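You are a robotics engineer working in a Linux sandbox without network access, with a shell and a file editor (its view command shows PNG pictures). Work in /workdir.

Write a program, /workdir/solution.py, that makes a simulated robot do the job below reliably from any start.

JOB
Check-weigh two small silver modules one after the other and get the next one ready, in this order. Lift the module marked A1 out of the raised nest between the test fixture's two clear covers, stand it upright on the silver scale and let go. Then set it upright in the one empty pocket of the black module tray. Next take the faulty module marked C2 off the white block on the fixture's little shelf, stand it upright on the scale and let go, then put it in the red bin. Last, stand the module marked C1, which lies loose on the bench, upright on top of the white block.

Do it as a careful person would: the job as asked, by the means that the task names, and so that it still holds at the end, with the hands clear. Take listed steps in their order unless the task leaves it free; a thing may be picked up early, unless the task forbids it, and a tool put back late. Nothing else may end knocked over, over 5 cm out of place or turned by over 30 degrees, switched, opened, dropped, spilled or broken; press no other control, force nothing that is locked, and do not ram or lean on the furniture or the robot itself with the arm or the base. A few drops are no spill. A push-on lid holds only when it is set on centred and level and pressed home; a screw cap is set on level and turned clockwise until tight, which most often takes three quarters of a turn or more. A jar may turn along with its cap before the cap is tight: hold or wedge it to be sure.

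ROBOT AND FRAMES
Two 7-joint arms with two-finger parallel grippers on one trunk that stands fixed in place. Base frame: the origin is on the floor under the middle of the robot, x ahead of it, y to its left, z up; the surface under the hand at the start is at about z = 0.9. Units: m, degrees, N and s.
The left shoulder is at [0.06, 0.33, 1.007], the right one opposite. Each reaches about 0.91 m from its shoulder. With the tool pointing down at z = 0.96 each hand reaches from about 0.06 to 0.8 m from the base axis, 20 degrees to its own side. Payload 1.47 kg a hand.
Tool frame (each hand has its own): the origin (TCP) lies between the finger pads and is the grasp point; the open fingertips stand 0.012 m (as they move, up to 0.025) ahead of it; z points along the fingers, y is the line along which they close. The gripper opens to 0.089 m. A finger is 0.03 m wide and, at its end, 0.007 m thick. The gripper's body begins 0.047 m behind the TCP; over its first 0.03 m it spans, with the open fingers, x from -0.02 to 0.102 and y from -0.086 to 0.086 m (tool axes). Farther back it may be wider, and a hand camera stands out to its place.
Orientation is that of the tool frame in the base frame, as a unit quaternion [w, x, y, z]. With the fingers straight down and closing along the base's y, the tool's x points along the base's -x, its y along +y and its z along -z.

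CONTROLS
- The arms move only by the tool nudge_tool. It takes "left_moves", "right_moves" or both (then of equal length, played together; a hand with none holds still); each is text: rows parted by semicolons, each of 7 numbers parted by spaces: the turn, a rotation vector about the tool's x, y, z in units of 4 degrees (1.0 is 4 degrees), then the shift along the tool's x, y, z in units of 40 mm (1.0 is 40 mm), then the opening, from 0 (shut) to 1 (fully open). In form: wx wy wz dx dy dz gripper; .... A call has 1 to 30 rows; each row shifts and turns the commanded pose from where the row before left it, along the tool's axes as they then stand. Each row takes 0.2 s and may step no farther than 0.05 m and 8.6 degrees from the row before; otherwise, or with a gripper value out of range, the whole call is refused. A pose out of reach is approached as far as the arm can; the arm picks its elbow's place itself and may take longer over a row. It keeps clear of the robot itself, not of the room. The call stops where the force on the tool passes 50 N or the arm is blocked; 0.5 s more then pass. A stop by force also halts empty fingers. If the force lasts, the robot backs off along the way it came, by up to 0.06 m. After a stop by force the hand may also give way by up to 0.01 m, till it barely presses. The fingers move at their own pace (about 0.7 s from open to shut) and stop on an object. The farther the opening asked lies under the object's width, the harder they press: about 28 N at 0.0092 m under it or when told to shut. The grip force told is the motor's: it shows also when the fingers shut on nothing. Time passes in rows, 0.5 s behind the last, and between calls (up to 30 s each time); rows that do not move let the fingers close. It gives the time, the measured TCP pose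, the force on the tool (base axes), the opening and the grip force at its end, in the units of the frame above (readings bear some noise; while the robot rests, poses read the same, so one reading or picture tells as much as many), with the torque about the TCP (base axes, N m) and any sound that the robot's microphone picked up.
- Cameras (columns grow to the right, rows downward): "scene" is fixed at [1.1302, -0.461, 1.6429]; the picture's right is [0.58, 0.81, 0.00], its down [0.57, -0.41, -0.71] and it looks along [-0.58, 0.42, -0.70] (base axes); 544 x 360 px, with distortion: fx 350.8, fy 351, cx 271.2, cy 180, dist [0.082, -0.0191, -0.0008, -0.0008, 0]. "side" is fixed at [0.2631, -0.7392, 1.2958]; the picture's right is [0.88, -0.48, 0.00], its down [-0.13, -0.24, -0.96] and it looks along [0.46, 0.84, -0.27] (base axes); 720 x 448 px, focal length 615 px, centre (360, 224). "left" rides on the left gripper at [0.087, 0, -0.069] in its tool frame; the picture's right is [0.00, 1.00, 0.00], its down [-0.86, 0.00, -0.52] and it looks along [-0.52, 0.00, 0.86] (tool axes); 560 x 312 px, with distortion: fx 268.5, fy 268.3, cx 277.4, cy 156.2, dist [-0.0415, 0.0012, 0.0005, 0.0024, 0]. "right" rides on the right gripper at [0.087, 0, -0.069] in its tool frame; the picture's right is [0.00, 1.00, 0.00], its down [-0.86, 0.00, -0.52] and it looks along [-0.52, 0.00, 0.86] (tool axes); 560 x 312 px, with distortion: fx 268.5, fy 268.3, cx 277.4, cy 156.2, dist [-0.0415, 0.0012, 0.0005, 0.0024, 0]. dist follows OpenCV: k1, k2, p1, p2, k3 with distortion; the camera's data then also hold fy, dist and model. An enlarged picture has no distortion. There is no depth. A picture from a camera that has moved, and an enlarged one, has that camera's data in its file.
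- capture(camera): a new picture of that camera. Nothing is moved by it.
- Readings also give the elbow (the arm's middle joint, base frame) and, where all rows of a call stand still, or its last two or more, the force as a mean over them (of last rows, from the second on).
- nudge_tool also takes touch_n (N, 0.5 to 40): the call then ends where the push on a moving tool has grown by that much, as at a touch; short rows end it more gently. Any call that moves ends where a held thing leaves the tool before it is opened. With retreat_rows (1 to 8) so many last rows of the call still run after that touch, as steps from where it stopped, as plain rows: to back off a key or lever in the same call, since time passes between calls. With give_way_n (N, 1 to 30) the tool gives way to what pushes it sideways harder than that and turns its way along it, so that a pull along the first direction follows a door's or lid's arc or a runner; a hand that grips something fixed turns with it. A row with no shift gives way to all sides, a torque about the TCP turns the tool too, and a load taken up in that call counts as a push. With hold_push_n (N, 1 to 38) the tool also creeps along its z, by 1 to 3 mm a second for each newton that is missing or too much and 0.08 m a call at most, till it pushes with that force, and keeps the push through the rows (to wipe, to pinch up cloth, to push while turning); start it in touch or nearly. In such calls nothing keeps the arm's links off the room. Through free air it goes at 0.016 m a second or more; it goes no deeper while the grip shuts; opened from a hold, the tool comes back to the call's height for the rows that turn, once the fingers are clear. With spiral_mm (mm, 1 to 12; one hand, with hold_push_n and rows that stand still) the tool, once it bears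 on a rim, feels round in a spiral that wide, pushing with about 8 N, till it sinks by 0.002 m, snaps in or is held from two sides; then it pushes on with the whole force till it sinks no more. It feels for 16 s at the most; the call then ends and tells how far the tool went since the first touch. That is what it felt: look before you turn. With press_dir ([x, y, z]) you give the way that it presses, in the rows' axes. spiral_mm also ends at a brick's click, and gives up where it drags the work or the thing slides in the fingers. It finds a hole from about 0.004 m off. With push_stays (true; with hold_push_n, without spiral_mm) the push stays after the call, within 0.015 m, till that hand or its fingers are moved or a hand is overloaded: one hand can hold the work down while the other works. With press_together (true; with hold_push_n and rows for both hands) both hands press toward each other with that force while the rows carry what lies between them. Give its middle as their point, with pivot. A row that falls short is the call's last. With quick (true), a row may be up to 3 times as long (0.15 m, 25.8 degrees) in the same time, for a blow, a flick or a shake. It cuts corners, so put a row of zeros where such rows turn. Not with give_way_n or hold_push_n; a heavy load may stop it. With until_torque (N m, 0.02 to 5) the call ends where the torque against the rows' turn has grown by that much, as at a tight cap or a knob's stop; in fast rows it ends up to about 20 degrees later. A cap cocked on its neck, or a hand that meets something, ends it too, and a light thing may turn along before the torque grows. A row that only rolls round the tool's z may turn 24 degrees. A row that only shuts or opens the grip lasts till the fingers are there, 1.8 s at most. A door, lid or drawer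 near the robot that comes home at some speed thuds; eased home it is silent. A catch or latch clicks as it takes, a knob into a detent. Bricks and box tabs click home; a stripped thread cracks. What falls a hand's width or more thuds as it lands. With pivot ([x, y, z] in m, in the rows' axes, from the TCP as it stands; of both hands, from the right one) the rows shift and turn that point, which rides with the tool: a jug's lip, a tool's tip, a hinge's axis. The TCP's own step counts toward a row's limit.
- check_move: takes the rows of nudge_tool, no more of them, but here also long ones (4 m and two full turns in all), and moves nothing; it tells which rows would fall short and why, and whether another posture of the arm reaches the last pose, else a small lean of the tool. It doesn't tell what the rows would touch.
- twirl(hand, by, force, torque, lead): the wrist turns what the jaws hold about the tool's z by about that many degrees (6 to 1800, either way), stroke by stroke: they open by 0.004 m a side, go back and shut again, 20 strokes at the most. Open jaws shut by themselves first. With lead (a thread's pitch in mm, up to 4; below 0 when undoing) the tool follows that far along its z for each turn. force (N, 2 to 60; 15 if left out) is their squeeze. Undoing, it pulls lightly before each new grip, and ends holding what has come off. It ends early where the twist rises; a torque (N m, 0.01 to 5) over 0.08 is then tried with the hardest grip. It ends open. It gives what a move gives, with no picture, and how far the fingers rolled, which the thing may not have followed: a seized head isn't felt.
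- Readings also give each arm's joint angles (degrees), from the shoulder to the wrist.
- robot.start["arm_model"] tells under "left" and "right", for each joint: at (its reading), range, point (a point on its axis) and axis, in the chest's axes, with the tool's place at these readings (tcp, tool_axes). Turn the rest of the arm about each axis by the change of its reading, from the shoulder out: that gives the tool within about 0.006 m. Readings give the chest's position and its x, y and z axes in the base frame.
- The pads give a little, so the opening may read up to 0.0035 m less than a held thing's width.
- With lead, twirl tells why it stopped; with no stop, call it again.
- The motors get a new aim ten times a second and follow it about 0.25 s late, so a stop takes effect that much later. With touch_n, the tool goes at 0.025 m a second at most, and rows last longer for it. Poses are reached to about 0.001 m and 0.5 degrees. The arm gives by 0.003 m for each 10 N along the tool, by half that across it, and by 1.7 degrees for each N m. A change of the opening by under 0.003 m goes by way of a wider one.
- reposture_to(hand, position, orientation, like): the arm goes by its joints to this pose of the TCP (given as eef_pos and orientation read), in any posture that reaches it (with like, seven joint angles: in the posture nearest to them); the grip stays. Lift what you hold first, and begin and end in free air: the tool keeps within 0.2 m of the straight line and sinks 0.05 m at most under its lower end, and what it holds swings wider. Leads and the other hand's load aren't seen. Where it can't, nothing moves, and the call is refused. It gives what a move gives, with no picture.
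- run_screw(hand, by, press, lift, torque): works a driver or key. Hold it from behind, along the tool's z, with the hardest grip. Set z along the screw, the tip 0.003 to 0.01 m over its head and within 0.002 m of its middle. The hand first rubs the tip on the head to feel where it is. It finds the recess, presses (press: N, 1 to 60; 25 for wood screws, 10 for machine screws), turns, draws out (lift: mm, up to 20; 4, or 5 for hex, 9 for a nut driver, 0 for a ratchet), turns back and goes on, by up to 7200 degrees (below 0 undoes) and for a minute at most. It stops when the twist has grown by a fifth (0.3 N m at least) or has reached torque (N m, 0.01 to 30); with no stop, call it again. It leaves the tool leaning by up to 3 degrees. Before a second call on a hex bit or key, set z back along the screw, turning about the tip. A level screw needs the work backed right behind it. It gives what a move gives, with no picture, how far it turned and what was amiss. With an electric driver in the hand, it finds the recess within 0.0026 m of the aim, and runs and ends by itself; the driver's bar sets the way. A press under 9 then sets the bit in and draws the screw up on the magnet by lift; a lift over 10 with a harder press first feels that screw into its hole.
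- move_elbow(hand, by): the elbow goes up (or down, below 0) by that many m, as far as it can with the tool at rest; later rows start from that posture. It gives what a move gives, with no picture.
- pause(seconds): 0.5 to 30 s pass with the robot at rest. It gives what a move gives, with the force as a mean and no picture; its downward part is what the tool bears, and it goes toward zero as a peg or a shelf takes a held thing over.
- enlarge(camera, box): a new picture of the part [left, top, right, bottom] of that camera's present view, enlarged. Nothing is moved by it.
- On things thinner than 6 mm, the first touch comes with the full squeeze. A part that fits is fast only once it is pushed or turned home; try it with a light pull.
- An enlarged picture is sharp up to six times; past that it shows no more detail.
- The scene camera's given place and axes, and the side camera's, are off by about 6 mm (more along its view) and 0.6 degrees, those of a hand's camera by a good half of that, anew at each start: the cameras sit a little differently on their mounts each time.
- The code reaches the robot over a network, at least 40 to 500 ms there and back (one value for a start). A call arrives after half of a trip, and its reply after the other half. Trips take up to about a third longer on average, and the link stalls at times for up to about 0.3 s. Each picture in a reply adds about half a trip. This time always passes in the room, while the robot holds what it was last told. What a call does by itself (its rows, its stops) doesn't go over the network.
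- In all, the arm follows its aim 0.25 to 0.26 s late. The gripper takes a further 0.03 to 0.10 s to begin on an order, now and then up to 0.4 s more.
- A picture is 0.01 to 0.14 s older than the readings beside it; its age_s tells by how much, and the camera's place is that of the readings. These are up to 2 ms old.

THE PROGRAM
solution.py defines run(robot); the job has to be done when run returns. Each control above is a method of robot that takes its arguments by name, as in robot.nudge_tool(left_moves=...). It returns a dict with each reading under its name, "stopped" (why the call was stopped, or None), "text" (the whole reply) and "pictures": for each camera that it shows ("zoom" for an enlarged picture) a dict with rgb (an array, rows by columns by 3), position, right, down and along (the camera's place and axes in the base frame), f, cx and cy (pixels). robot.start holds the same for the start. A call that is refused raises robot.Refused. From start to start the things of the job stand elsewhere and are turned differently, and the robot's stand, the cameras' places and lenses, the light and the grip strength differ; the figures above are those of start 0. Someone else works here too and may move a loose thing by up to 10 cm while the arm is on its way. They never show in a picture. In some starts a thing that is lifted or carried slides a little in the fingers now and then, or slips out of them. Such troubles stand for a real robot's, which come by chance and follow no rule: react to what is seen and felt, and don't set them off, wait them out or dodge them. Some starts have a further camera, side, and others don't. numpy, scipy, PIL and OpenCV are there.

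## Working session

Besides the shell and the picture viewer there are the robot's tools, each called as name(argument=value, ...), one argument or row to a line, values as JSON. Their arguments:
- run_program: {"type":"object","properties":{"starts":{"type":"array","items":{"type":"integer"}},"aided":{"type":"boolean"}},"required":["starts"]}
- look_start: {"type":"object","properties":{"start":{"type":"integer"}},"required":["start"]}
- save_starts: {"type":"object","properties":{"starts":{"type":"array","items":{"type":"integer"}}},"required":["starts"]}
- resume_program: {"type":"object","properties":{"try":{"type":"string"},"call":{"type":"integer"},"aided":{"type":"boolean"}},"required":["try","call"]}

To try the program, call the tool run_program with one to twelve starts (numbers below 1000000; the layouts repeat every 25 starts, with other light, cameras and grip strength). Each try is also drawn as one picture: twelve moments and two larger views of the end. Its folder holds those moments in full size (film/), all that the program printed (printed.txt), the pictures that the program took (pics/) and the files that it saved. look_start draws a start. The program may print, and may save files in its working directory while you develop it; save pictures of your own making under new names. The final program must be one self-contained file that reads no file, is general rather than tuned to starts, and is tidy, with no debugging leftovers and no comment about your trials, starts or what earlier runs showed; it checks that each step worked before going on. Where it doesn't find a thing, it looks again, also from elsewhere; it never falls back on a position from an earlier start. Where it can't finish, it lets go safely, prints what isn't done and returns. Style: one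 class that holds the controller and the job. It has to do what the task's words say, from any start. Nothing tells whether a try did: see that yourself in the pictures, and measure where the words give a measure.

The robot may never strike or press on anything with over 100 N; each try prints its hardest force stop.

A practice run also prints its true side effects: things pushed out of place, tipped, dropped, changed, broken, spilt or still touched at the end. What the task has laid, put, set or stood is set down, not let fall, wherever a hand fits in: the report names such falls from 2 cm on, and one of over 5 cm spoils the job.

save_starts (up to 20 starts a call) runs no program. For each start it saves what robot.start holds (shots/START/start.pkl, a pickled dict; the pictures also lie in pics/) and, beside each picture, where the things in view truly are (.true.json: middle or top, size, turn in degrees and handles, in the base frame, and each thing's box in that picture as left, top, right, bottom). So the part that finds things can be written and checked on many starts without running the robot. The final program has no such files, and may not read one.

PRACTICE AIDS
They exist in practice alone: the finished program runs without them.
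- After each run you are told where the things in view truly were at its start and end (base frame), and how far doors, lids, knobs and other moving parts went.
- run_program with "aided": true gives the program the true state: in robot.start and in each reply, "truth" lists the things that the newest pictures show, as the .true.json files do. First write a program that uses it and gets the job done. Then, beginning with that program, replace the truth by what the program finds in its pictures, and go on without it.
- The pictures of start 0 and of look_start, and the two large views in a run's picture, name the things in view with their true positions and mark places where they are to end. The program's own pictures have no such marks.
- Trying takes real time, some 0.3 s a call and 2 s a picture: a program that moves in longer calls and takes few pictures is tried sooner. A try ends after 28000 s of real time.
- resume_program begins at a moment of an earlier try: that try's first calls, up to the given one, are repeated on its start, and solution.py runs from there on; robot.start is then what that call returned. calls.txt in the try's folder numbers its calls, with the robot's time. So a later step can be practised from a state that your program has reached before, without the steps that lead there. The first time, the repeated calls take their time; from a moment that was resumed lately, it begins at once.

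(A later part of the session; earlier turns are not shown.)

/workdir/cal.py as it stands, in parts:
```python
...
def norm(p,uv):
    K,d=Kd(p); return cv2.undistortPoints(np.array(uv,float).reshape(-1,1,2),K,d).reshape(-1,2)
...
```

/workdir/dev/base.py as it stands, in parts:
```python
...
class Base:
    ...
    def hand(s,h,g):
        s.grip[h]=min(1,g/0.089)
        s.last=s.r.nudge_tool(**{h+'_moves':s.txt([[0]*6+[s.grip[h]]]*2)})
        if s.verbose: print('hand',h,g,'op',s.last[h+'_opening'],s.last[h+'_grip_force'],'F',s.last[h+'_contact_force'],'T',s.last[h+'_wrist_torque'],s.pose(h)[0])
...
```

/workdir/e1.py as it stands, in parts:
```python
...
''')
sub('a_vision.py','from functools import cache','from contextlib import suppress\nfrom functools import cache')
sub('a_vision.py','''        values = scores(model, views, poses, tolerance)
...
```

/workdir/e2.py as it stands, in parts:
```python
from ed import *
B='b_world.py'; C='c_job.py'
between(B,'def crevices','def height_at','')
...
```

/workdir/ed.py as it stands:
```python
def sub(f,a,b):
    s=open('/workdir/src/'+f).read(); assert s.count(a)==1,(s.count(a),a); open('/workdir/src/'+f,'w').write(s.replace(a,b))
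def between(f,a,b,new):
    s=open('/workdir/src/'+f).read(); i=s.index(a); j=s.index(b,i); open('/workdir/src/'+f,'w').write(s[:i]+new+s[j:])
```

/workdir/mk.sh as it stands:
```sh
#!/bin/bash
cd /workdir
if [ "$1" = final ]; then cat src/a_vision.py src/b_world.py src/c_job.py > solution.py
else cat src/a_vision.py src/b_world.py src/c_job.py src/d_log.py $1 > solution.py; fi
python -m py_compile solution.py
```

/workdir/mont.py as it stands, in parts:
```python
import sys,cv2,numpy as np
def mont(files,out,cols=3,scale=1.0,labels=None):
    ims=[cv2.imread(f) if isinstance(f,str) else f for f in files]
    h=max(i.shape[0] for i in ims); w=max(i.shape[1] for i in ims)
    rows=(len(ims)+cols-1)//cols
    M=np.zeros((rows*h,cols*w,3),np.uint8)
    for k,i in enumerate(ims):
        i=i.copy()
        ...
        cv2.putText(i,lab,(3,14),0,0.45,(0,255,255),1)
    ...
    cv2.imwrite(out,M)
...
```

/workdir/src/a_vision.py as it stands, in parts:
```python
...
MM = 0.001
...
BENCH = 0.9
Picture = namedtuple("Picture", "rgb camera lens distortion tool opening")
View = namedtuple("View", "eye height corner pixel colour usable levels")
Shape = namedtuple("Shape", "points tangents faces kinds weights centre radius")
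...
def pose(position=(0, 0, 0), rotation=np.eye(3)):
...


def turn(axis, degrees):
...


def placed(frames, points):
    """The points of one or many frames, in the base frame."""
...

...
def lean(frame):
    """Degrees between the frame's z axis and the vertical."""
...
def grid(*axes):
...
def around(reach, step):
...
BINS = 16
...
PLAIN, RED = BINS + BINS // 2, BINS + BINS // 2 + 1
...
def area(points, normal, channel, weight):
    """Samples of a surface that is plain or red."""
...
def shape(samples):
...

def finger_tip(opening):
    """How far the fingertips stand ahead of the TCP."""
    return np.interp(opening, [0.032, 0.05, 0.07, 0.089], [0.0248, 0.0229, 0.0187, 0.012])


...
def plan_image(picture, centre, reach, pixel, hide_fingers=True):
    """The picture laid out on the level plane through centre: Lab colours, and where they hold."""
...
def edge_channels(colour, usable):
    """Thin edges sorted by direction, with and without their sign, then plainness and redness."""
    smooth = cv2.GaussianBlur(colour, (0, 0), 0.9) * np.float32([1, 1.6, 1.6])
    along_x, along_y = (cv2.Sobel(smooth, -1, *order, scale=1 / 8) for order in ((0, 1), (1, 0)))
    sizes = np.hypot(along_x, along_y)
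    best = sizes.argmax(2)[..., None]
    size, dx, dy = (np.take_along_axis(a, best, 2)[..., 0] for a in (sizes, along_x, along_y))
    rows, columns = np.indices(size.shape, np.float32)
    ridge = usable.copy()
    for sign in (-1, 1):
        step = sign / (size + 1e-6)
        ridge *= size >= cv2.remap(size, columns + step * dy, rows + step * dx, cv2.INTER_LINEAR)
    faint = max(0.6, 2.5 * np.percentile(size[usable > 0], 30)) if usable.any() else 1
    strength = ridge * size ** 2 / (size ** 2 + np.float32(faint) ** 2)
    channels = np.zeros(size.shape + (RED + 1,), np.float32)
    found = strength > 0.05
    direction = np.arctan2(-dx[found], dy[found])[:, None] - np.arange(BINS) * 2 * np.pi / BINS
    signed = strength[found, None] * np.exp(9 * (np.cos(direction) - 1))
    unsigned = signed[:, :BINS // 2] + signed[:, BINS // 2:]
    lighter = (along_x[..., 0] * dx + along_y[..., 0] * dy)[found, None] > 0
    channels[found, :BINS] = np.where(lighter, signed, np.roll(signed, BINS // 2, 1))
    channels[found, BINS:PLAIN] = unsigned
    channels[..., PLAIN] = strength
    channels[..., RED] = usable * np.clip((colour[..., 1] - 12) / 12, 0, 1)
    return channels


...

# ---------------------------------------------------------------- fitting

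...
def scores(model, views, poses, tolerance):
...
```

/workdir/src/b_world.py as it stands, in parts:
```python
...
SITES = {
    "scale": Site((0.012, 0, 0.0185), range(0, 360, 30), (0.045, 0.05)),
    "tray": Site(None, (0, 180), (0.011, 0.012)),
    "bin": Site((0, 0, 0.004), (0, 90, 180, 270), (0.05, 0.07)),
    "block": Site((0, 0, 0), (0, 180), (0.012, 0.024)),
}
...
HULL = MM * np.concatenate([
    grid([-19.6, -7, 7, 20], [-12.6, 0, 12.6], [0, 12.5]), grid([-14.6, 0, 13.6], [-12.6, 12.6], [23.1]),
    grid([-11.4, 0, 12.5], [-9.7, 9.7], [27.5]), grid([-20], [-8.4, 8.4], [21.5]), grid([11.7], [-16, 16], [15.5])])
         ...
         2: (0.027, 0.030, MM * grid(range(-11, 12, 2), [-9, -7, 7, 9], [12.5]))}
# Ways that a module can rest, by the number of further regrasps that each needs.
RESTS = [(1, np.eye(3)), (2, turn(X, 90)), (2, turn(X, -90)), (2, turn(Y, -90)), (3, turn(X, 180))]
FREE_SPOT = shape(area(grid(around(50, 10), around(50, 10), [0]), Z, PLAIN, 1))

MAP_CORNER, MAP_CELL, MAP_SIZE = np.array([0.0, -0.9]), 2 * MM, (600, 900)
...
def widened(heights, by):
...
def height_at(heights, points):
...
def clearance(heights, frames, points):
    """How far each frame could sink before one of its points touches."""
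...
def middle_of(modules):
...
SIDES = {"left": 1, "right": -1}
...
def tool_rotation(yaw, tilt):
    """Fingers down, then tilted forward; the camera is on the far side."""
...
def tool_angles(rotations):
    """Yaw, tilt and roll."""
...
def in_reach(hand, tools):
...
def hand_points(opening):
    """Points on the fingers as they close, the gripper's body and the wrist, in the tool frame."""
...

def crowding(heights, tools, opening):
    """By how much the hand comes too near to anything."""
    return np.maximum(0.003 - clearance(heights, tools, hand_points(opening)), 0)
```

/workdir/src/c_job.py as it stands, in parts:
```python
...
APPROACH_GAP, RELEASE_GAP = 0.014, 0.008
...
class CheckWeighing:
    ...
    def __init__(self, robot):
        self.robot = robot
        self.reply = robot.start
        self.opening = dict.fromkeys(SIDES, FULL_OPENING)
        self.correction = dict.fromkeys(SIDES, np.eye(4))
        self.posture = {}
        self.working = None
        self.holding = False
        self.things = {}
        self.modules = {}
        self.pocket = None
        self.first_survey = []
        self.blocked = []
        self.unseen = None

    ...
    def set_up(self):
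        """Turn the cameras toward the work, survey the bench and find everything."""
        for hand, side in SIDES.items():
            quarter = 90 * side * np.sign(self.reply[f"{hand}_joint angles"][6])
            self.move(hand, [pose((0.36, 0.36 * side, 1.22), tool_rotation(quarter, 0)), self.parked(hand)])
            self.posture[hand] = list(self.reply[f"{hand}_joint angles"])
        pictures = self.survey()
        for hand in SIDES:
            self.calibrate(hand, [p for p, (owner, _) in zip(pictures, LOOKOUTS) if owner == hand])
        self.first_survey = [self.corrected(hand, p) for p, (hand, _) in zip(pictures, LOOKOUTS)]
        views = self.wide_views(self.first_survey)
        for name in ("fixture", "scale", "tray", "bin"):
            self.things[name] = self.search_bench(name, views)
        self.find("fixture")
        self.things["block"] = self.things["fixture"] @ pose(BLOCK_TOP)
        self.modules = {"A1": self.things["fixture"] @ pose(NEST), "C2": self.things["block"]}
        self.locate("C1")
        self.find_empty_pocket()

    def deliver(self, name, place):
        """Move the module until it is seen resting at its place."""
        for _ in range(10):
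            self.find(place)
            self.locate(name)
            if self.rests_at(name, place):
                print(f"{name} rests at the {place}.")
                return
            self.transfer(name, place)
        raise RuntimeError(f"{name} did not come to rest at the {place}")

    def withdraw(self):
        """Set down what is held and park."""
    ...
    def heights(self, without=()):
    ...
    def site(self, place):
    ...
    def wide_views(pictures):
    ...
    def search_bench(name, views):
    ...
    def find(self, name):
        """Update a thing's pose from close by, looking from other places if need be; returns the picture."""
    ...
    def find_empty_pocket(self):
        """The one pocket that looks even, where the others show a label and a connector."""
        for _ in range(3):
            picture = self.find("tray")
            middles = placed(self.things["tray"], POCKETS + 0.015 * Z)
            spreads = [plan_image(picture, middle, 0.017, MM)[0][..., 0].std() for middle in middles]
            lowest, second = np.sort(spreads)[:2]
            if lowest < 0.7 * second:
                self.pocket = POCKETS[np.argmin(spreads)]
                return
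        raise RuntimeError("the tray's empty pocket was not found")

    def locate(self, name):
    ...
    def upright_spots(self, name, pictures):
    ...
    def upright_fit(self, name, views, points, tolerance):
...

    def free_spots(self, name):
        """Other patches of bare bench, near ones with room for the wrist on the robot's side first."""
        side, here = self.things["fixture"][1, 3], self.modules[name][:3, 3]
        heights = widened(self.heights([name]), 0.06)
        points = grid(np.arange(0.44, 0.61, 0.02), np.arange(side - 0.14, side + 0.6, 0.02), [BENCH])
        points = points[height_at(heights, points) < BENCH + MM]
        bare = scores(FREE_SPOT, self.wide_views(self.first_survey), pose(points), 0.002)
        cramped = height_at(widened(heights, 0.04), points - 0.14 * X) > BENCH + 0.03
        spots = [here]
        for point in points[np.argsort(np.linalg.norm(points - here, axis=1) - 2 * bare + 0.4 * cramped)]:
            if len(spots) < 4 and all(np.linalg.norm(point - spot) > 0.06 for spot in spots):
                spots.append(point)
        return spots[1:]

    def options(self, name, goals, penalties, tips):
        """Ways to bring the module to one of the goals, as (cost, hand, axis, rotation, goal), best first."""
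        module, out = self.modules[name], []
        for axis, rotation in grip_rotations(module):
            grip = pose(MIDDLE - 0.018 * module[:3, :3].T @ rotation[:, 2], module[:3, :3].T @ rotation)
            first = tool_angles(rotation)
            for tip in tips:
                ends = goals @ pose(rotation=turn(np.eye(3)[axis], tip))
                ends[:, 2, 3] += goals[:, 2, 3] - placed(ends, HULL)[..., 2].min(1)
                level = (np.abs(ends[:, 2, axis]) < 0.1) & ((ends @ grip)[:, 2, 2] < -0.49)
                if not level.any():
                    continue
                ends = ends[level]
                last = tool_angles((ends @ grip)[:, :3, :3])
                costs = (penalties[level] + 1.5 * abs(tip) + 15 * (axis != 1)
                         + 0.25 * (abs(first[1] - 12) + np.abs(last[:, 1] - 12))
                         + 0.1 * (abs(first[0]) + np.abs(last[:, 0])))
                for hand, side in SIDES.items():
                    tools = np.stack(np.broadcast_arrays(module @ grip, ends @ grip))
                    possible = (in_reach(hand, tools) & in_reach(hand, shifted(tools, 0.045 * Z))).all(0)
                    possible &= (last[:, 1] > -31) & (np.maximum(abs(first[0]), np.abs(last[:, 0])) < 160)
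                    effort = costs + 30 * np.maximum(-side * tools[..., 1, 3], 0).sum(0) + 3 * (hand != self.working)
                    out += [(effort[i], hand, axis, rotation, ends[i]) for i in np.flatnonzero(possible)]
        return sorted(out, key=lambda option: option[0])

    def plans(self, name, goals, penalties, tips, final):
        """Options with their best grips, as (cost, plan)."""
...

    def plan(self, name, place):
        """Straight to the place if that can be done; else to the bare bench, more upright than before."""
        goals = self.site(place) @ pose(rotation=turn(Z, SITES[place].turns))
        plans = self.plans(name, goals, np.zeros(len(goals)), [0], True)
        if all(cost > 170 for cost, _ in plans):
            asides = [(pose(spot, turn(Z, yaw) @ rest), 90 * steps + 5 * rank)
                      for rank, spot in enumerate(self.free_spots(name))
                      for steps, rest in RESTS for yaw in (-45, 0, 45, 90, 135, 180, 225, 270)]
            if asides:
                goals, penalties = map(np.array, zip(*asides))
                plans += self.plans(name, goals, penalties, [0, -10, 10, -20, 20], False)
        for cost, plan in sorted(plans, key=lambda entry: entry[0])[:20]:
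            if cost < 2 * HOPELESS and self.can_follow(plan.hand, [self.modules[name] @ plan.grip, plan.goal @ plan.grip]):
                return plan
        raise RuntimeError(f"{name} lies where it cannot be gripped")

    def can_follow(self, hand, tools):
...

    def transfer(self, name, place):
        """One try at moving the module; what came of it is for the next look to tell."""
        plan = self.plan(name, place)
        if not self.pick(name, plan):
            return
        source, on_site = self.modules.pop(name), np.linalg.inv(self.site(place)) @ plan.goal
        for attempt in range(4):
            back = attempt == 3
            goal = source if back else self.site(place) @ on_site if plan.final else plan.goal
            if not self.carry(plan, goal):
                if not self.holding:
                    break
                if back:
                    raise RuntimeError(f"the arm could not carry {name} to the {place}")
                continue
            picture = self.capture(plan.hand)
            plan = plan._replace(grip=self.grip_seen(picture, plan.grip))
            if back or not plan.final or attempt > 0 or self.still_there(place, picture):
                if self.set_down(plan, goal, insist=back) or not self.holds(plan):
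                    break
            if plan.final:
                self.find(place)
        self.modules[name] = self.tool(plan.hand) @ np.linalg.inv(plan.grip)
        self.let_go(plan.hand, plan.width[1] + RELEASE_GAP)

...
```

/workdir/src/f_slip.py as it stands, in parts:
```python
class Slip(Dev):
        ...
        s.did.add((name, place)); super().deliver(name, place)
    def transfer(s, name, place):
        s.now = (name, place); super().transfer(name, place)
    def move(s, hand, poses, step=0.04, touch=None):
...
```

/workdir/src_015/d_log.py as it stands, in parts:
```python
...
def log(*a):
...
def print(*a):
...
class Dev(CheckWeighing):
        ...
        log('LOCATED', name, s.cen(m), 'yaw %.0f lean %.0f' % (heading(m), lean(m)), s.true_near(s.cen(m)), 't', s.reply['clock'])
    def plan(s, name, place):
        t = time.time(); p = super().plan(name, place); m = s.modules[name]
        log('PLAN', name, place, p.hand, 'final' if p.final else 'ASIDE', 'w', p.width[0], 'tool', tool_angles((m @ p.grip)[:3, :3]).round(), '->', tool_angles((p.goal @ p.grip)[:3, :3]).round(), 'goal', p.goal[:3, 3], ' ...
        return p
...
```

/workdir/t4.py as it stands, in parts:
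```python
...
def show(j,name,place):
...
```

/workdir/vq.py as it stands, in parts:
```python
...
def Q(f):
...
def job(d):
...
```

```bash
cd /workdir && cat > e3.py <<'E'
from ed import *
A='a_vision.py'; B='b_world.py'; C='c_job.py'
between(A,'    channels = np.zeros(size.shape + (RED + 1,)','# ---------------------------------------------------------------- fitting','''    found, direction = strength > 0.05, np.arctan2(-dx, dy)
    lighter = np.where(along_x[..., 0] * dx + along_y[..., 0] * dy > 0, direction, direction + np.pi)[found]
    for index in range(PLAIN):
        alike = np.cos(lighter - index * 2 * np.pi / BINS)
        channel = np.zeros_like(strength)
        channel[found] = strength[found] * np.exp(9 * ((alike if index < BINS else np.abs(alike)) - 1))
        yield channel
    yield strength
    yield usable * np.clip((colour[..., 1] - 12) / 12, 0, 1)


def tolerant(channel, index):
    """A channel's response, from -1 to 1 stored in a byte, at each level of tolerance."""
    gain = 3
    while min(channel.shape) > 12:
        near = cv2.GaussianBlur(channel, (0, 0), 0.9)
        if index < PLAIN:
            near = np.tanh(gain * near)
            near -= 0.7 * cv2.GaussianBlur(near, (0, 0), 3)
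        elif index == PLAIN:
            near = -np.tanh(gain * near)
        yield np.rint(127 * (1 + np.pad(near, ((1, 1), (0, 0))))).astype(np.uint8)
        channel, gain = cv2.pyrDown(channel), 2 * gain


def view(picture, centre, reach, hide_fingers=True):
    """Evidence for edges round centre; each level holds all channels, one under the other."""
    eye = picture.camera[:3, 3]
    pixel = (eye[2] - centre[2]) / picture.lens[0]
    colour, usable, corner = plan_image(picture, np.asarray(centre, float), reach, pixel, hide_fingers)
    levels = zip(*(list(tolerant(channel, index)) for index, channel in enumerate(edge_channels(colour, usable))))
    return View(eye, centre[2], corner, pixel, usable, [np.concatenate(level) for level in levels])


''')
sub(A,'"eye height corner pixel colour usable levels"','"eye height corner pixel usable levels"')
sub(A,'''                         cv2.INTER_LINEAR)
    return np.einsum("nm,nm->n", checked, response), checked.sum(1), weights.sum(1)''','''                         cv2.INTER_LINEAR, borderValue=127)
    return np.einsum("nm,nm->n", checked, response / np.float32(127) - 1), checked.sum(1), weights.sum(1)''')
sub(B,'''def crowding(''','''def rightable(heights, modules):
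    """Whether a hand can come at each lying module from its top, as it must to tip it upright."""
    ahead = 0.1 * X - modules[:, :3, 2]
    yaws = np.degrees(np.arctan2(ahead[:, 1], ahead[:, 0]))
    tools = pose(modules[:, :3, 3] + 0.022 * Z, tool_rotation(yaws, 55)) @ pose(-0.018 * Z)
    reached = np.any([in_reach(hand, tools) for hand in SIDES], axis=0)
    return reached & (np.abs(yaws) < 100) & (clearance(widened(heights, 0.01), tools, hand_points(0.05)) > 0)


def crowding(''')
between(C,'    def free_spots','    def options','''    def free_spots(self, name):
        """The nearest other patches of bare bench with room for a regrasp."""
        side, here = self.things["fixture"][1, 3], self.modules[name][:3, 3]
        points = grid(np.arange(0.44, 0.61, 0.02), np.arange(side - 0.14, side + 0.6, 0.02), [BENCH])
        points = points[height_at(widened(self.heights([name]), 0.06), points) < BENCH + MM]
        bare = scores(FREE_SPOT, self.wide_views(self.first_survey), pose(points), 0.002)
        spots = [here]
        for point in points[np.argsort(np.linalg.norm(points - here, axis=1) - 2 * bare)]:
            if len(spots) < 5 and all(np.linalg.norm(point - spot) > 0.06 for spot in spots):
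                spots.append(point)
        return spots[1:]

''')
sub(C,'''                goals, penalties = map(np.array, zip(*asides))
''','''                goals, penalties = map(np.array, zip(*asides))
                penalties += 80 * ((lean(goals) > 45) & ~rightable(self.heights([name]), goals))
''')
sub(C,'''        views = self.wide_views(self.first_survey)
        for name in ("fixture", "scale", "tray", "bin"):
            self.things[name] = self.search_bench(name, views)
''','''        self.overview = self.wide_views(self.first_survey)
        for name in ("fixture", "scale", "tray", "bin"):
            self.things[name] = self.search_bench(name, self.overview)
''')
sub(C,'scores(FREE_SPOT, self.wide_views(self.first_survey),','scores(FREE_SPOT, self.overview,')
sub(C,'''        self.first_survey = []
''','''        self.first_survey = []
        self.overview = []
''')
E
cp -r src src_017; python e3.py; cat > t19.py <<'E'
import sys,pickle,glob,time,numpy as np
def load(d):
    g={}
    for f in ('a_vision','b_world'): exec(open('/workdir/%s/%s.py'%(d,f)).read(),g)
    return g
o,n=load('src_017'),load('src')
for f in sorted(glob.glob('runs/017_start29/q*z_inspect*'))[:40:8]:
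    d=pickle.load(open(f,'rb')); out=[]
    P=o['Picture'](*[d[k] for k in o['Picture']._fields])
    t=min([t for t in d['truth'] if t['name']=='small silver module'],key=lambda t:np.linalg.norm(o['project'](P,np.array(t['centre']))-P.lens[2:]*0-np.array(P.rgb.shape[1::-1])/2)); c=np.array(t['centre'])
    for g in (o,n):
        t0=time.process_time(); v=g['view'](P,c,0.065); t1=time.process_time()
        seeds=g['scattered'](g['pose'](c-(0,0,.0138)),0.01,0.003,np.arange(0,360,15)); r=g['fit'](g['MODULE'],[v],seeds,0.002,g['LEVEL'],24)
        out.append('%.3f %s %.2f %.2f'%(r.score,r.pose[:3,3].round(4),t1-t0,time.process_time()-t1))
    print(*out,sep=' | ')
E
python t19.py; sed -i 's/^v=j.wide_views(fs); rss(.views.).*/v=j.overview=j.wide_views(fs); rss("views")/; /^del v/d' t18.py; cat >> t18.py <<'E'
from t4 import show
show(j,'C2','scale')
E
python t18.py
```

```text
0.385 [ 0.5557 -0.2696  0.9002] 0.41 0.28 | 0.385 [ 0.5557 -0.2696  0.9002] 0.19 0.27
0.369 [ 0.4721 -0.0573  0.9182] 0.15 0.26 | 0.368 [ 0.4722 -0.0573  0.9182] 0.18 0.23
0.128 [ 0.5688 -0.1328  0.9182] 0.18 0.28 | 0.128 [ 0.569  -0.1329  0.9182] 0.21 0.26
0.106 [ 0.425  -0.3273  0.9062] 0.19 0.28 | 0.107 [ 0.425  -0.3273  0.9062] 0.18 0.28
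0.093 [ 0.4521 -0.3804  0.9062] 0.15 0.31 | 0.093 [ 0.452  -0.3805  0.9062] 0.23 0.27
import peak 81 now 81 1.0s
views peak 181 now 181 3.1s
fixture peak 183 now 183 9.5s
scale peak 183 now 183 10.9s
tray peak 183 now 183 12.4s
bin peak 183 now 183 14.0s
upright peak 280 now 209 56.2s
[[-0.    0.04 -1.    0.46]
 [-0.    1.    0.04 -0.38]
 [ 1.    0.   -0.    0.92]
 [ 0.    0.    0.    1.  ]]
plan peak 280 now 210 57.3s
1.1s right (0.025, 0.032) False [-2. -0.  0.] [ 0. -0. -0.] 90.0 [ 0.52  -0.378  0.92 ] 0.0 [[-15.8, -0.0, 9.5], [-15.8, -0.0, -20.5]]
```

```bash
cd /workdir && grep -B1 -A1 check_move runs/017_start29/calls.txt | grep check_move | awk '{printf "%s ", $2}'; echo; cat > t20.py <<'E'
from vq import *
run='runs/017_start29'
fs=[Q(glob.glob(run+'/q%03d_*'%n)[0])[0] for n in (1,2,3,4)]
P,d=Q(sorted(glob.glob(run+'/q*follow_pick.pkl'))[-1]); j=job(d); j.first_survey=fs; j.overview=j.wide_views(fs); j.working='right'
M0=j.modules['C2'].copy()
for xy in ((0.46,-0.38),(0.52,-0.38),(0.54,-0.38),(0.58,-0.38),(0.44,-0.2)):
  for yaw in (0,45,-45,90,-90,135,180):
    M=pose((*xy,M0[2,3]),turn(Z,yaw)@turn(Y,-90)); j.modules['C2']=M
    goals=np.array([pose(s,turn(Z,y)) for s in j.free_spots('C2') for y in range(-45,271,45)])
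    pl=j.plans('C2',goals,np.zeros(len(goals)),[0,-10,10,-20,20],False)
    gl=j.site('scale')@pose(rotation=turn(Z,SITES['scale'].turns)); pf=j.plans('C2',gl,np.zeros(12),[0],True)
    s=''
    for q in (pl,pf):
        if q: c,p=min(q,key=lambda e:e[0]); s+=' | %.0f %s %s->%s lean %.0f'%(c,p.hand,tool_angles((M@p.grip)[:3,:3]).round(),tool_angles((p.goal@p.grip)[:3,:3]).round(),lean(p.goal))
        else: s+=' | none'
    print(xy,yaw,rightable(j.heights(['C2']),pose((*xy,BENCH),M[:3,:3])[None]),s)
E
python t20.py
```

```text
144.8 257.1 291.1 386.1 516.5 668.3 823.1 970.9 1103.5 1251.5 1402.1 1545.6 1693.9 
(0.46, -0.38) 0 [False]  | none | none
(0.46, -0.38) 45 [ True]  | 434 right [45. 45.  0.]->[  0. -25.   0.] lean 20 | 462 right [-135.  -30.    0.]->[-0. 60. -0.] lean 0
(0.46, -0.38) -45 [ True]  | 434 right [-45.  45.  -0.]->[ -0. -25.  -0.] lean 20 | 462 right [135. -30.   0.]->[-0. 60.  0.] lean 0
(0.46, -0.38) 90 [ True]  | 439 right [90. 45.  0.]->[  0. -25.   0.] lean 20 | 458 right [-90. -30.   0.]->[-0. 60.  0.] lean 0
(0.46, -0.38) -90 [ True]  | 439 right [-90.  45.  -0.]->[  0. -25.   0.] lean 20 | 458 right [ 90. -30.   0.]->[-0. 60.  0.] lean 0
(0.46, -0.38) 135 [False]  | 443 right [135.  45.   0.]->[ -0. -25.  -0.] lean 20 | 453 right [-45. -30.  -0.]->[-0. 60.  0.] lean 0
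(0.46, -0.38) 180 [False]  | 450 right [ -0. -30.  -0.]->[-0. 60.  0.] lean 0 | 449 right [ -0. -30.  -0.]->[-0. 60.  0.] lean 0
(0.52, -0.38) 0 [ True]  | 430 right [ 0. 45.  0.]->[  0. -25.   0.] lean 20 | none
(0.52, -0.38) 45 [ True]  | 434 right [45. 45.  0.]->[  0. -25.   0.] lean 20 | 462 right [-135.  -30.    0.]->[-0. 60. -0.] lean 0
(0.52, -0.38) -45 [ True]  | 434 right [-45.  45.  -0.]->[ -0. -25.  -0.] lean 20 | 462 right [135. -30.   0.]->[-0. 60.  0.] lean 0
(0.52, -0.38) 90 [ True]  | 439 right [90. 45.  0.]->[  0. -25.   0.] lean 20 | 458 right [-90. -30.   0.]->[-0. 60.  0.] lean 0
(0.52, -0.38) -90 [ True]  | 439 right [-90.  45.  -0.]->[  0. -25.   0.] lean 20 | 458 right [ 90. -30.   0.]->[-0. 60.  0.] lean 0
(0.52, -0.38) 135 [False]  | 443 right [135.  45.   0.]->[ -0. -25.  -0.] lean 20 | 453 right [-45. -30.  -0.]->[-0. 60.  0.] lean 0
(0.52, -0.38) 180 [False]  | 450 right [ -0. -30.  -0.]->[-0. 60.  0.] lean 0 | 449 right [ -0. -30.  -0.]->[-0. 60.  0.] lean 0
(0.54, -0.38) 0 [ True]  | 430 right [ 0. 45.  0.]->[  0. -25.   0.] lean 20 | 478 right [ 0. 60.  0.]->[ 60. -30.  -0.] lean 0
(0.54, -0.38) 45 [ True]  | 434 right [45. 45.  0.]->[  0. -25.   0.] lean 20 | 462 right [-135.  -30.    0.]->[-0. 60. -0.] lean 0
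(0.54, -0.38) -45 [ True]  | 434 right [-45.  45.  -0.]->[ -0. -25.  -0.] lean 20 | 462 right [135. -30.   0.]->[-0. 60.  0.] lean 0
(0.54, -0.38) 90 [ True]  | 439 right [90. 45.  0.]->[  0. -25.   0.] lean 20 | 458 right [-90. -30.   0.]->[-0. 60.  0.] lean 0
(0.54, -0.38) -90 [ True]  | 439 right [-90.  45.  -0.]->[  0. -25.   0.] lean 20 | 458 right [ 90. -30.   0.]->[-0. 60.  0.] lean 0
(0.54, -0.38) 135 [False]  | 443 right [135.  45.   0.]->[ -0. -25.  -0.] lean 20 | 453 right [-45. -30.  -0.]->[-0. 60.  0.] lean 0
(0.54, -0.38) 180 [False]  | 503 right [ -0. -30.  -0.]->[-0. 60.  0.] lean 0 | 501 right [ -0. -30.  -0.]->[-0. 60.  0.] lean 0
(0.58, -0.38) 0 [ True]  | 430 right [ 0. 45.  0.]->[  0. -25.   0.] lean 20 | 478 right [ 0. 60.  0.]->[ 60. -30.  -0.] lean 0
(0.58, -0.38) 45 [ True]  | 434 right [45. 45.  0.]->[  0. -25.   0.] lean 20 | 462 right [-135.  -30.    0.]->[-0. 60. -0.] lean 0
(0.58, -0.38) -45 [ True]  | 434 right [-45.  45.  -0.]->[ -0. -25.  -0.] lean 20 | 462 right [135. -30.   0.]->[-0. 60.  0.] lean 0
(0.58, -0.38) 90 [ True]  | 559 right [90. 45.  0.]->[  0. -25.   0.] lean 20 | 578 right [-90. -30.   0.]->[-0. 60.  0.] lean 0
(0.58, -0.38) -90 [False]  | 559 right [-90.  45.  -0.]->[  0. -25.   0.] lean 20 | 578 right [ 90. -30.   0.]->[-0. 60.  0.] lean 0
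(0.58, -0.38) 135 [False]  | 781 right [-45. -30.  -0.]->[-45.  60.  -0.] lean 0 | 776 right [-45. -30.  -0.]->[-0. 60.  0.] lean 0
(0.58, -0.38) 180 [False]  | none | none
(0.44, -0.2) 0 [False]  | 1195 left [ 0. 45.  0.]->[ 90. -25.  -0.] lean 20 | 1229 left [ 0. 60.  0.]->[ 60. -30.  -0.] lean 0
(0.44, -0.2) 45 [False]  | 467 right [45. 40.  0.]->[  0. -30.   0.] lean 20 | 602 right [-135.  -30.    0.]->[-0. 60. -0.] lean 0
(0.44, -0.2) -45 [False]  | 1174 right [-45.  45.  -0.]->[ -0. -25.  -0.] lean 20 | 1202 right [135. -30.   0.]->[-0. 60.  0.] lean 0
(0.44, -0.2) 90 [False]  | 439 right [90. 45.  0.]->[  0. -25.   0.] lean 20 | 458 right [-90. -30.   0.]->[-0. 60.  0.] lean 0
(0.44, -0.2) -90 [False]  | 1179 right [-90.  45.  -0.]->[  0. -25.   0.] lean 20 | 1198 right [ 90. -30.   0.]->[-0. 60.  0.] lean 0
(0.44, -0.2) 135 [False]  | 443 right [135.  45.   0.]->[ -0. -25.  -0.] lean 20 | 491 right [135.  60.   0.]->[ 60. -30.  -0.] lean 0
(0.44, -0.2) 180 [False]  | 1193 right [ -0. -30.  -0.]->[45. 60.  0.] lean 0 | 1189 right [ -0. -30.  -0.]->[-0. 60.  0.] lean 0
```

```bash
cd /workdir && cat > e4.py <<'E'
from ed import *
A='a_vision.py'; B='b_world.py'; C='c_job.py'
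sub(B,'''# Ways that a module can rest, by the number of further regrasps that each needs.
RESTS = [(1, np.eye(3)), (2, turn(X, 90)), (2, turn(X, -90)), (2, turn(Y, -90)), (3, turn(X, 180))]
FREE_SPOT = shape(area(grid(around(50, 10), around(50, 10), [0]), Z, PLAIN, 1))
''','''# Ways to lay a module aside, by the number of further grips that each needs.
RESTS = [(1, np.eye(3)), (2, turn(X, 90)), (2, turn(X, -90)), (3.5, turn(X, 180)), (3.5, turn(Y, -90))]
''')
sub(A,'''def finger_tip(''','''def bare_shape(reach, height):
    steps = around(reach, reach / 5)
    return shape(area(grid(steps, steps, [height]), Z, PLAIN, 1))


def finger_tip(''')
sub(C,'scores(FREE_SPOT, self','scores(bare_shape(50, 0), self')
sub(C,'''        for _ in range(3):
            spot = middle_of(self.upright_fit(''','''        points = points[np.argsort(scores(bare_shape(16, 20), views, pose(points), 0.002))[:len(points) // 4]]
        for _ in range(3):
            spot = middle_of(self.upright_fit(''')
sub(B,'''    tools = pose(modules[:, :3, 3] + 0.022 * Z, tool_rotation(yaws, 55)) @ pose(-0.018 * Z)
''','''    tools = pose(middle_of(modules) + 0.022 * Z, tool_rotation(yaws, 55)) @ pose(-0.018 * Z)
''')
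sub(C,'''                penalties += 80 * ((lean(goals) > 45) & ~rightable(self.heights([name]), goals))
''','''                unchanged = goals[:, 2, :3] @ self.modules[name][2, :3] > 0.8
                awkward = (lean(goals) > 45) & ~rightable(self.heights([name]), goals)
                penalties += 80 * awkward + 50 * tries * unchanged
''')
sub(C,'def plan(self, name, place):','def plan(self, name, place, tries):')
sub(C,'''        """Straight to the place if that can be done; else to the bare bench, more upright than before."""''','''        """Straight to the place if that can be done; else to the bare bench, more upright than before.

        The more tries were made, the less a move counts that leaves the module lying as it does.
        """''')
sub(C,'''        for _ in range(10):
            self.find(place)''','''        for tries in range(12):
            self.find(place)''')
sub(C,'''            self.transfer(name, place)
''','''            self.transfer(name, place, self.plan(name, place, tries))
''')
sub(C,'''    def transfer(self, name, place):
        """One try at moving the module; what came of it is for the next look to tell."""
        plan = self.plan(name, place)
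''','''    def transfer(self, name, place, plan):
        """One try at moving the module; what came of it is for the next look to tell."""
''')
sub('d_log.py','''    def plan(s, name, place):
        t = time.time(); p = super().plan(name, place)''','''    def plan(s, name, place, tries):
        t = time.time(); p = super().plan(name, place, tries)''')
sub('f_slip.py','''    def transfer(s, name, place):
        s.now = (name, place); super().transfer(name, place)''','''    def transfer(s, name, place, plan):
        s.now = (name, place); super().transfer(name, place, plan)''')
E
python e4.py; cat > t21.py <<'E'
from vq import *
rng=np.random.default_rng(int(sys.argv[1]))
ALL={'up':np.eye(3),'sideA':turn(X,82),'sideB':turn(X,-82),'conn':turn(Y,-90),'rear':turn(Y,90),'slope':turn(Y,122),'down':turn(X,180)}
def rest(xy,R,z0=BENCH):
    M=pose((*xy,0),R); M[2,3]=z0-placed(M,HULL)[:,2].min(); return M
for run in sys.argv[2:]:
  fs=[Q(glob.glob(run+'/q%03d_*'%n)[0])[0] for n in (1,2,3,4)]
  P,d=Q(sorted(glob.glob(run+'/q*follow_pick.pkl'))[4]); j=job(d); j.first_survey=fs; j.overview=j.wide_views(fs); j.working='right'; j.can_follow=lambda h,t:True
  for kind in ('sideA','sideB','conn','rear','slope','down'):
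    j.modules.pop('C2',None); H=j.heights()
    while True:
        xy=j.things['fixture'][:2,3]+rng.uniform((-0.45,-0.12),(-0.15,0.45)); z=height_at(H,np.array([*xy,0]))
        if height_at(widened(H,0.03),np.array([*xy,0]))<z+0.002 and z<0.92: break
    j.modules['C2']=rest(xy,turn(Z,rng.uniform(0,360))@ALL[kind],z); out=[]
    for tries in range(8):
        M=j.modules['C2']
        try: p=j.plan('C2','scale',tries)
        except RuntimeError: out.append('STUCK'); break
        cr=max(crowding(widened(j.heights(['C2']),MAP_CELL),np.array([M@p.grip,p.goal@p.grip]),p.width[1]+RELEASE_GAP))
        k=max(ALL,key=lambda k:ALL[k][2]@p.goal[2,:3] if k!='slope' else -1); j.working=p.hand
        out.append('%s%.0f %.0f>%.0f%s %s'%(p.hand[0],p.width[0]*1000,tool_angles((M@p.grip)[:3,:3])[1],tool_angles((p.goal@p.grip)[:3,:3])[1],' !%.0f'%(cr*1000) if cr>0.0015 else '','DONE' if p.final else k))
        if p.final: break
        a,b=p.goal[:3,:3]@ALL[k][2],Z; ax=np.cross(a,b); n=np.linalg.norm(ax)
        j.modules['C2']=rest(p.goal[:2,3],turn(ax/(n+1e-9),np.degrees(np.arcsin(min(n,1))))@p.goal[:3,:3])
    print(run[9:],kind,xy.round(2),' | '.join(out),flush=True)
E
(python t21.py 1 runs/017_start29 runs/017_start42 runs/017_start47 > o1.txt &  python t21.py 2 runs/016_start5 runs/017_start25 runs/017_start38 > o2.txt; wait); cat o1.txt o2.txt
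```

```text
start29 sideA [0.55 0.14] l39 -15>57 up | l25 10>10 DONE
start29 sideB [0.53 0.07] r39 55>-27 DONE
start29 conn [ 0.56 -0.38] r27 60>-30 sideB | r39 -25>57 DONE
start29 rear [ 0.53 -0.32] r25 50>-20 up | r25 10>10 DONE
start29 slope [ 0.46 -0.25] r27 -17>60 sideA | r39 -25>57 DONE
start29 down [ 0.48 -0.12] r39 -30>60 sideB | r39 -25>57 DONE
start42 sideA [0.45 0.4 ] l39 45>-17 up | l25 10>10 DONE
start42 sideB [0.43 0.21] l39 -25>57 DONE
start42 conn [0.58 0.37] l27 -30>60 sideA | l39 60>-22 DONE
start42 rear [0.56 0.11] l25 -20>60 up | l25 -0>0 DONE
start42 slope [0.55 0.28] l27 44>-25 sideA | l39 -25>57 DONE
start42 down [ 0.64 -0.04] r39 50>-30 sideB | l39 60>-22 DONE
start47 sideA [ 0.53 -0.29] r39 -25>57 DONE
start47 sideB [ 0.53 -0.17] r39 -30>52 DONE
start47 conn [ 0.49 -0.02] r27 60>-30 sideB | r39 -25>57 DONE
start47 rear [0.58 0.04] l25 -10>60 up | r25 -0>0 DONE
start47 slope [ 0.68 -0.18] r27 44>-25 sideB | r39 -25>57 DONE
start47 down [0.47 0.17] l39 -30>60 sideA | l39 -25>57 DONE
start5 sideA [ 0.53 -0.18] r39 60>-22 DONE
start5 sideB [ 0.48 -0.01] r39 -25>57 DONE
start5 conn [ 0.51 -0.32] r27 -30>60 sideB | r39 -25>57 DONE
start5 rear [ 0.49 -0.1 ] r25 -30>60 DONE
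start5 slope [0.58 0.01] l25 50>-8 down | l39 -30>60 sideB | l39 -25>57 DONE
start5 down [0.6  0.16] l39 -20>60 sideB | l39 -25>57 DONE
start25 sideA [0.54 0.18] l39 60>-22 DONE
start25 sideB [ 0.65 -0.29] r39 -30>52 !6 DONE
start25 conn [0.51 0.16] l27 60>-30 sideB | l39 55>-27 DONE
start25 rear [ 0.57 -0.05] r25 -30>60 DONE
start25 slope [0.71 0.  ] l25 -20>38 down | l39 60>-30 sideB | l39 60>-22 DONE
start25 down [ 0.55 -0.05] r39 60>-30 sideB | l39 60>-22 DONE
start38 sideA [ 0.43 -0.38] l39 60>-22 DONE
start38 sideB [0.54 0.11] l39 -25>57 DONE
start38 conn [0.51 0.16] l27 -25>55 sideA | l39 60>-22 DONE
start38 rear [ 0.46 -0.3 ] r25 -30>60 DONE
start38 slope [0.41 0.08] l27 -17>60 sideB | l39 -25>57 DONE
start38 down [ 0.53 -0.12] r39 60>-20 sideA | l39 60>-22 DONE
```

```bash
cd /workdir && cat > t22.py <<'E'
from vq import *
import resource
for run in sys.argv[1:]:
  try:
    Ps,ds=zip(*[Q(glob.glob(run+'/q%03d_*'%n)[0]) for n in (1,2,3,4,5,6)])
  except Exception: continue
  j=job(ds[5]); fs=[Q(glob.glob(run+'/q%03d_*'%n)[0])[0] for n in (1,2,3,4)]
  t=near(ds[5],j.things['fixture'][:3,3]+(-0.28,0,0.014)); c=np.array(t['centre']); views=j.wide_views(fs)
  points = grid(np.arange(0.3, 0.85, 0.006), np.arange(-0.5, 0.55, 0.006), [BENCH])
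  points = points[height_at(widened(j.heights(), 0.01), points) < BENCH + 0.02]
  order=np.argsort(scores(bare_shape(16, 20), views, pose(points), 0.002)); near_=np.linalg.norm((points[order]-c)[:,:2],axis=1)<0.0075
  t0=time.process_time(); s=next(j.upright_spots('C1',fs))
  print(run[5:],'rank %.3f..%.3f'%(np.flatnonzero(near_)[0]/len(points),np.flatnonzero(near_)[-1]/len(points)),'err %.0f'%(np.linalg.norm((s-c)[:2])*1000),'%.0fs'%(time.process_time()-t0),end=' ; ',flush=True)
print(resource.getrusage(resource.RUSAGE_SELF).ru_maxrss//1024)
E
(python t22.py runs/014* runs/015* runs/013* > o1.txt & python t22.py runs/016* runs/017* runs/012* > o2.txt; wait); cat o1.txt o2.txt; cat src/e_drop.py
```

```text
014_start1 rank 0.000..0.002 err 4 19s ; 014_start16 rank 0.009..0.025 err 7 16s ; 014_start2 rank 0.001..0.007 err 2 17s ; 014_start3 rank 0.001..0.002 err 3 14s ; 014_start6 rank 0.000..0.005 err 4 18s ; 014_start9 rank 0.002..0.007 err 6 15s ; 015_start18 rank 0.000..0.000 err 3 16s ; 015_start19 rank 0.000..0.001 err 3 18s ; 015_start20 rank 0.001..0.006 err 4 17s ; 015_start22 rank 0.000..0.000 err 2 21s ; 015_start23 rank 0.002..0.005 err 3 15s ; 015_start24 rank 0.000..0.007 err 5 15s ; 013_start12 rank 0.001..0.006 err 6 15s ; 013_start13 rank 0.001..0.003 err 1 15s ; 013_start15 rank 0.000..0.000 err 1 14s ; 013_start16 rank 0.010..0.026 err 7 15s ; 271
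016_start12 rank 0.002..0.009 err 6 17s ; 016_start18 rank 0.000..0.001 err 3 16s ; 016_start20 rank 0.000..0.003 err 5 19s ; 016_start24 rank 0.000..0.007 err 4 14s ; 016_start5 rank 0.002..0.007 err 1 18s ; 016_start7 rank 0.000..0.001 err 3 16s ; 017_start25 rank 0.000..0.002 err 2 16s ; 017_start29 rank 0.000..0.001 err 2 15s ; 017_start38 rank 0.000..0.002 err 2 15s ; 017_start42 rank 0.000..0.001 err 4 19s ; 017_start47 rank 0.000..0.002 err 7 16s ; 017_start48 rank 0.002..0.012 err 3 14s ; 012_start10 rank 0.002..0.010 err 5 18s ; 012_start11 rank 0.004..0.019 err 3 16s ; 012_start6 rank 0.000..0.007 err 4 17s ; 012_start9 rank 0.001..0.005 err 6 13s ; 274
class Drop(Dev):
    def run(s):
        try:
            s.set_up()
            rng = np.random.default_rng(int(abs(s.reply['left_eef_pos'][0] * 1e4) + s.robot.start['left_eef_pos'][2] * 1e4) + SEED)
            for k in range(DROPS):
                s.locate('C1')
                plan = s.plan('C1', 'scale')
                if not s.pick('C1', plan): continue
                s.modules.pop('C1'); h = plan.hand
                F, S = s.things['fixture'], s.things['scale']
                where = [F[:3, 3] + (-0.33, 0, 0), F[:3, 3] + (-0.17, -0.03, 0), S[:3, 3] + (0.01, 0, 0), S[:3, 3] + (0.03, 0.13, 0), S[:3, 3] + (0.03, -0.1, 0)][rng.integers(5)] + np.r_[rng.uniform(-.02, .02, 2), 0]
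                where[2] = height_at(s.heights(), where) + rng.uniform(0.03, 0.05)
                for _ in range(50):
                    R = tool_rotation(rng.uniform(-70, 70), rng.choice([48, 55])) @ turn(X, rng.choice([-1, 1]) * rng.uniform(10, 35))
                    goal = pose(where + (0, 0, .02) - 0.02 * R[:, 2], R)
                    goal = shifted(goal, Z * max(0, 0.015 - clearance(widened(s.heights(), .01), goal, hand_points(0.06))))
                    if in_reach(h, goal): break
                s.travel(h, goal, 0)
                s.modules['C1'] = s.tool(h) @ np.linalg.inv(plan.grip)
                s.let_go(h, 0.06)
                log('DROPPED', k, 'at', goal[:3, 3], 't', s.reply['clock'])
                s.deliver('C1', 'scale')
        except Exception:
            log(traceback.format_exc()); builtins.print(traceback.format_exc()[-300:])
        s.withdraw(); log('END t', s.reply['clock'], 'pictures', s.n)
SEED, DROPS = 1, 3
def run(robot):
    Drop(robot).run()
```

```bash
cd /workdir && sed -i 's|\[:len(points) // 4\]\]|[:len(points) // 10]]|' src/c_job.py && cat > src/g_lay.py <<'E'
class Lay(Dev):
    """lays C1 in chosen rests, then lets the real code put it on the scale / block"""
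    def run(s):
        try:
            s.set_up()
            rng = np.random.default_rng(int(abs(s.reply['left_eef_pos'][0] * 1e4) + s.robot.start['left_eef_pos'][2] * 1e4))
            A, B, D, Cn = turn(X, 90), turn(X, -90), turn(X, 180), turn(Y, -90)
            chains = [[A], [B], [B, D], [A, D, Cn]]
            for k in (rng.integers(2), 2 + rng.integers(2)):
                for rest in chains[k]:
                    s.locate('C1')
                    yaws = rng.uniform(0, 360) + np.arange(0, 360, 60)
                    goals = np.array([pose(p, turn(Z, y) @ rest) for p in s.free_spots('C1') for y in yaws])
                    pl = sorted(s.plans('C1', goals, rng.uniform(0, 60, len(goals)), [0, -10, 10, -20, 20], False), key=lambda e: e[0])
                    p = next(p for c, p in pl if s.can_follow(p.hand, [s.modules['C1'] @ p.grip, p.goal @ p.grip]))
                    s.transfer('C1', 'scale', p)
                log('DROPPED chain', k, 't', s.reply['clock'])
                s.deliver('C1', 'scale')
        except Exception:
            log(traceback.format_exc()); builtins.print(traceback.format_exc()[-300:])
        s.withdraw(); log('END t', s.reply['clock'], 'pictures', s.n)
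def run(robot):
    Lay(robot).run()
E
./mk.sh src/g_lay.py
```

```text
(no output)
```

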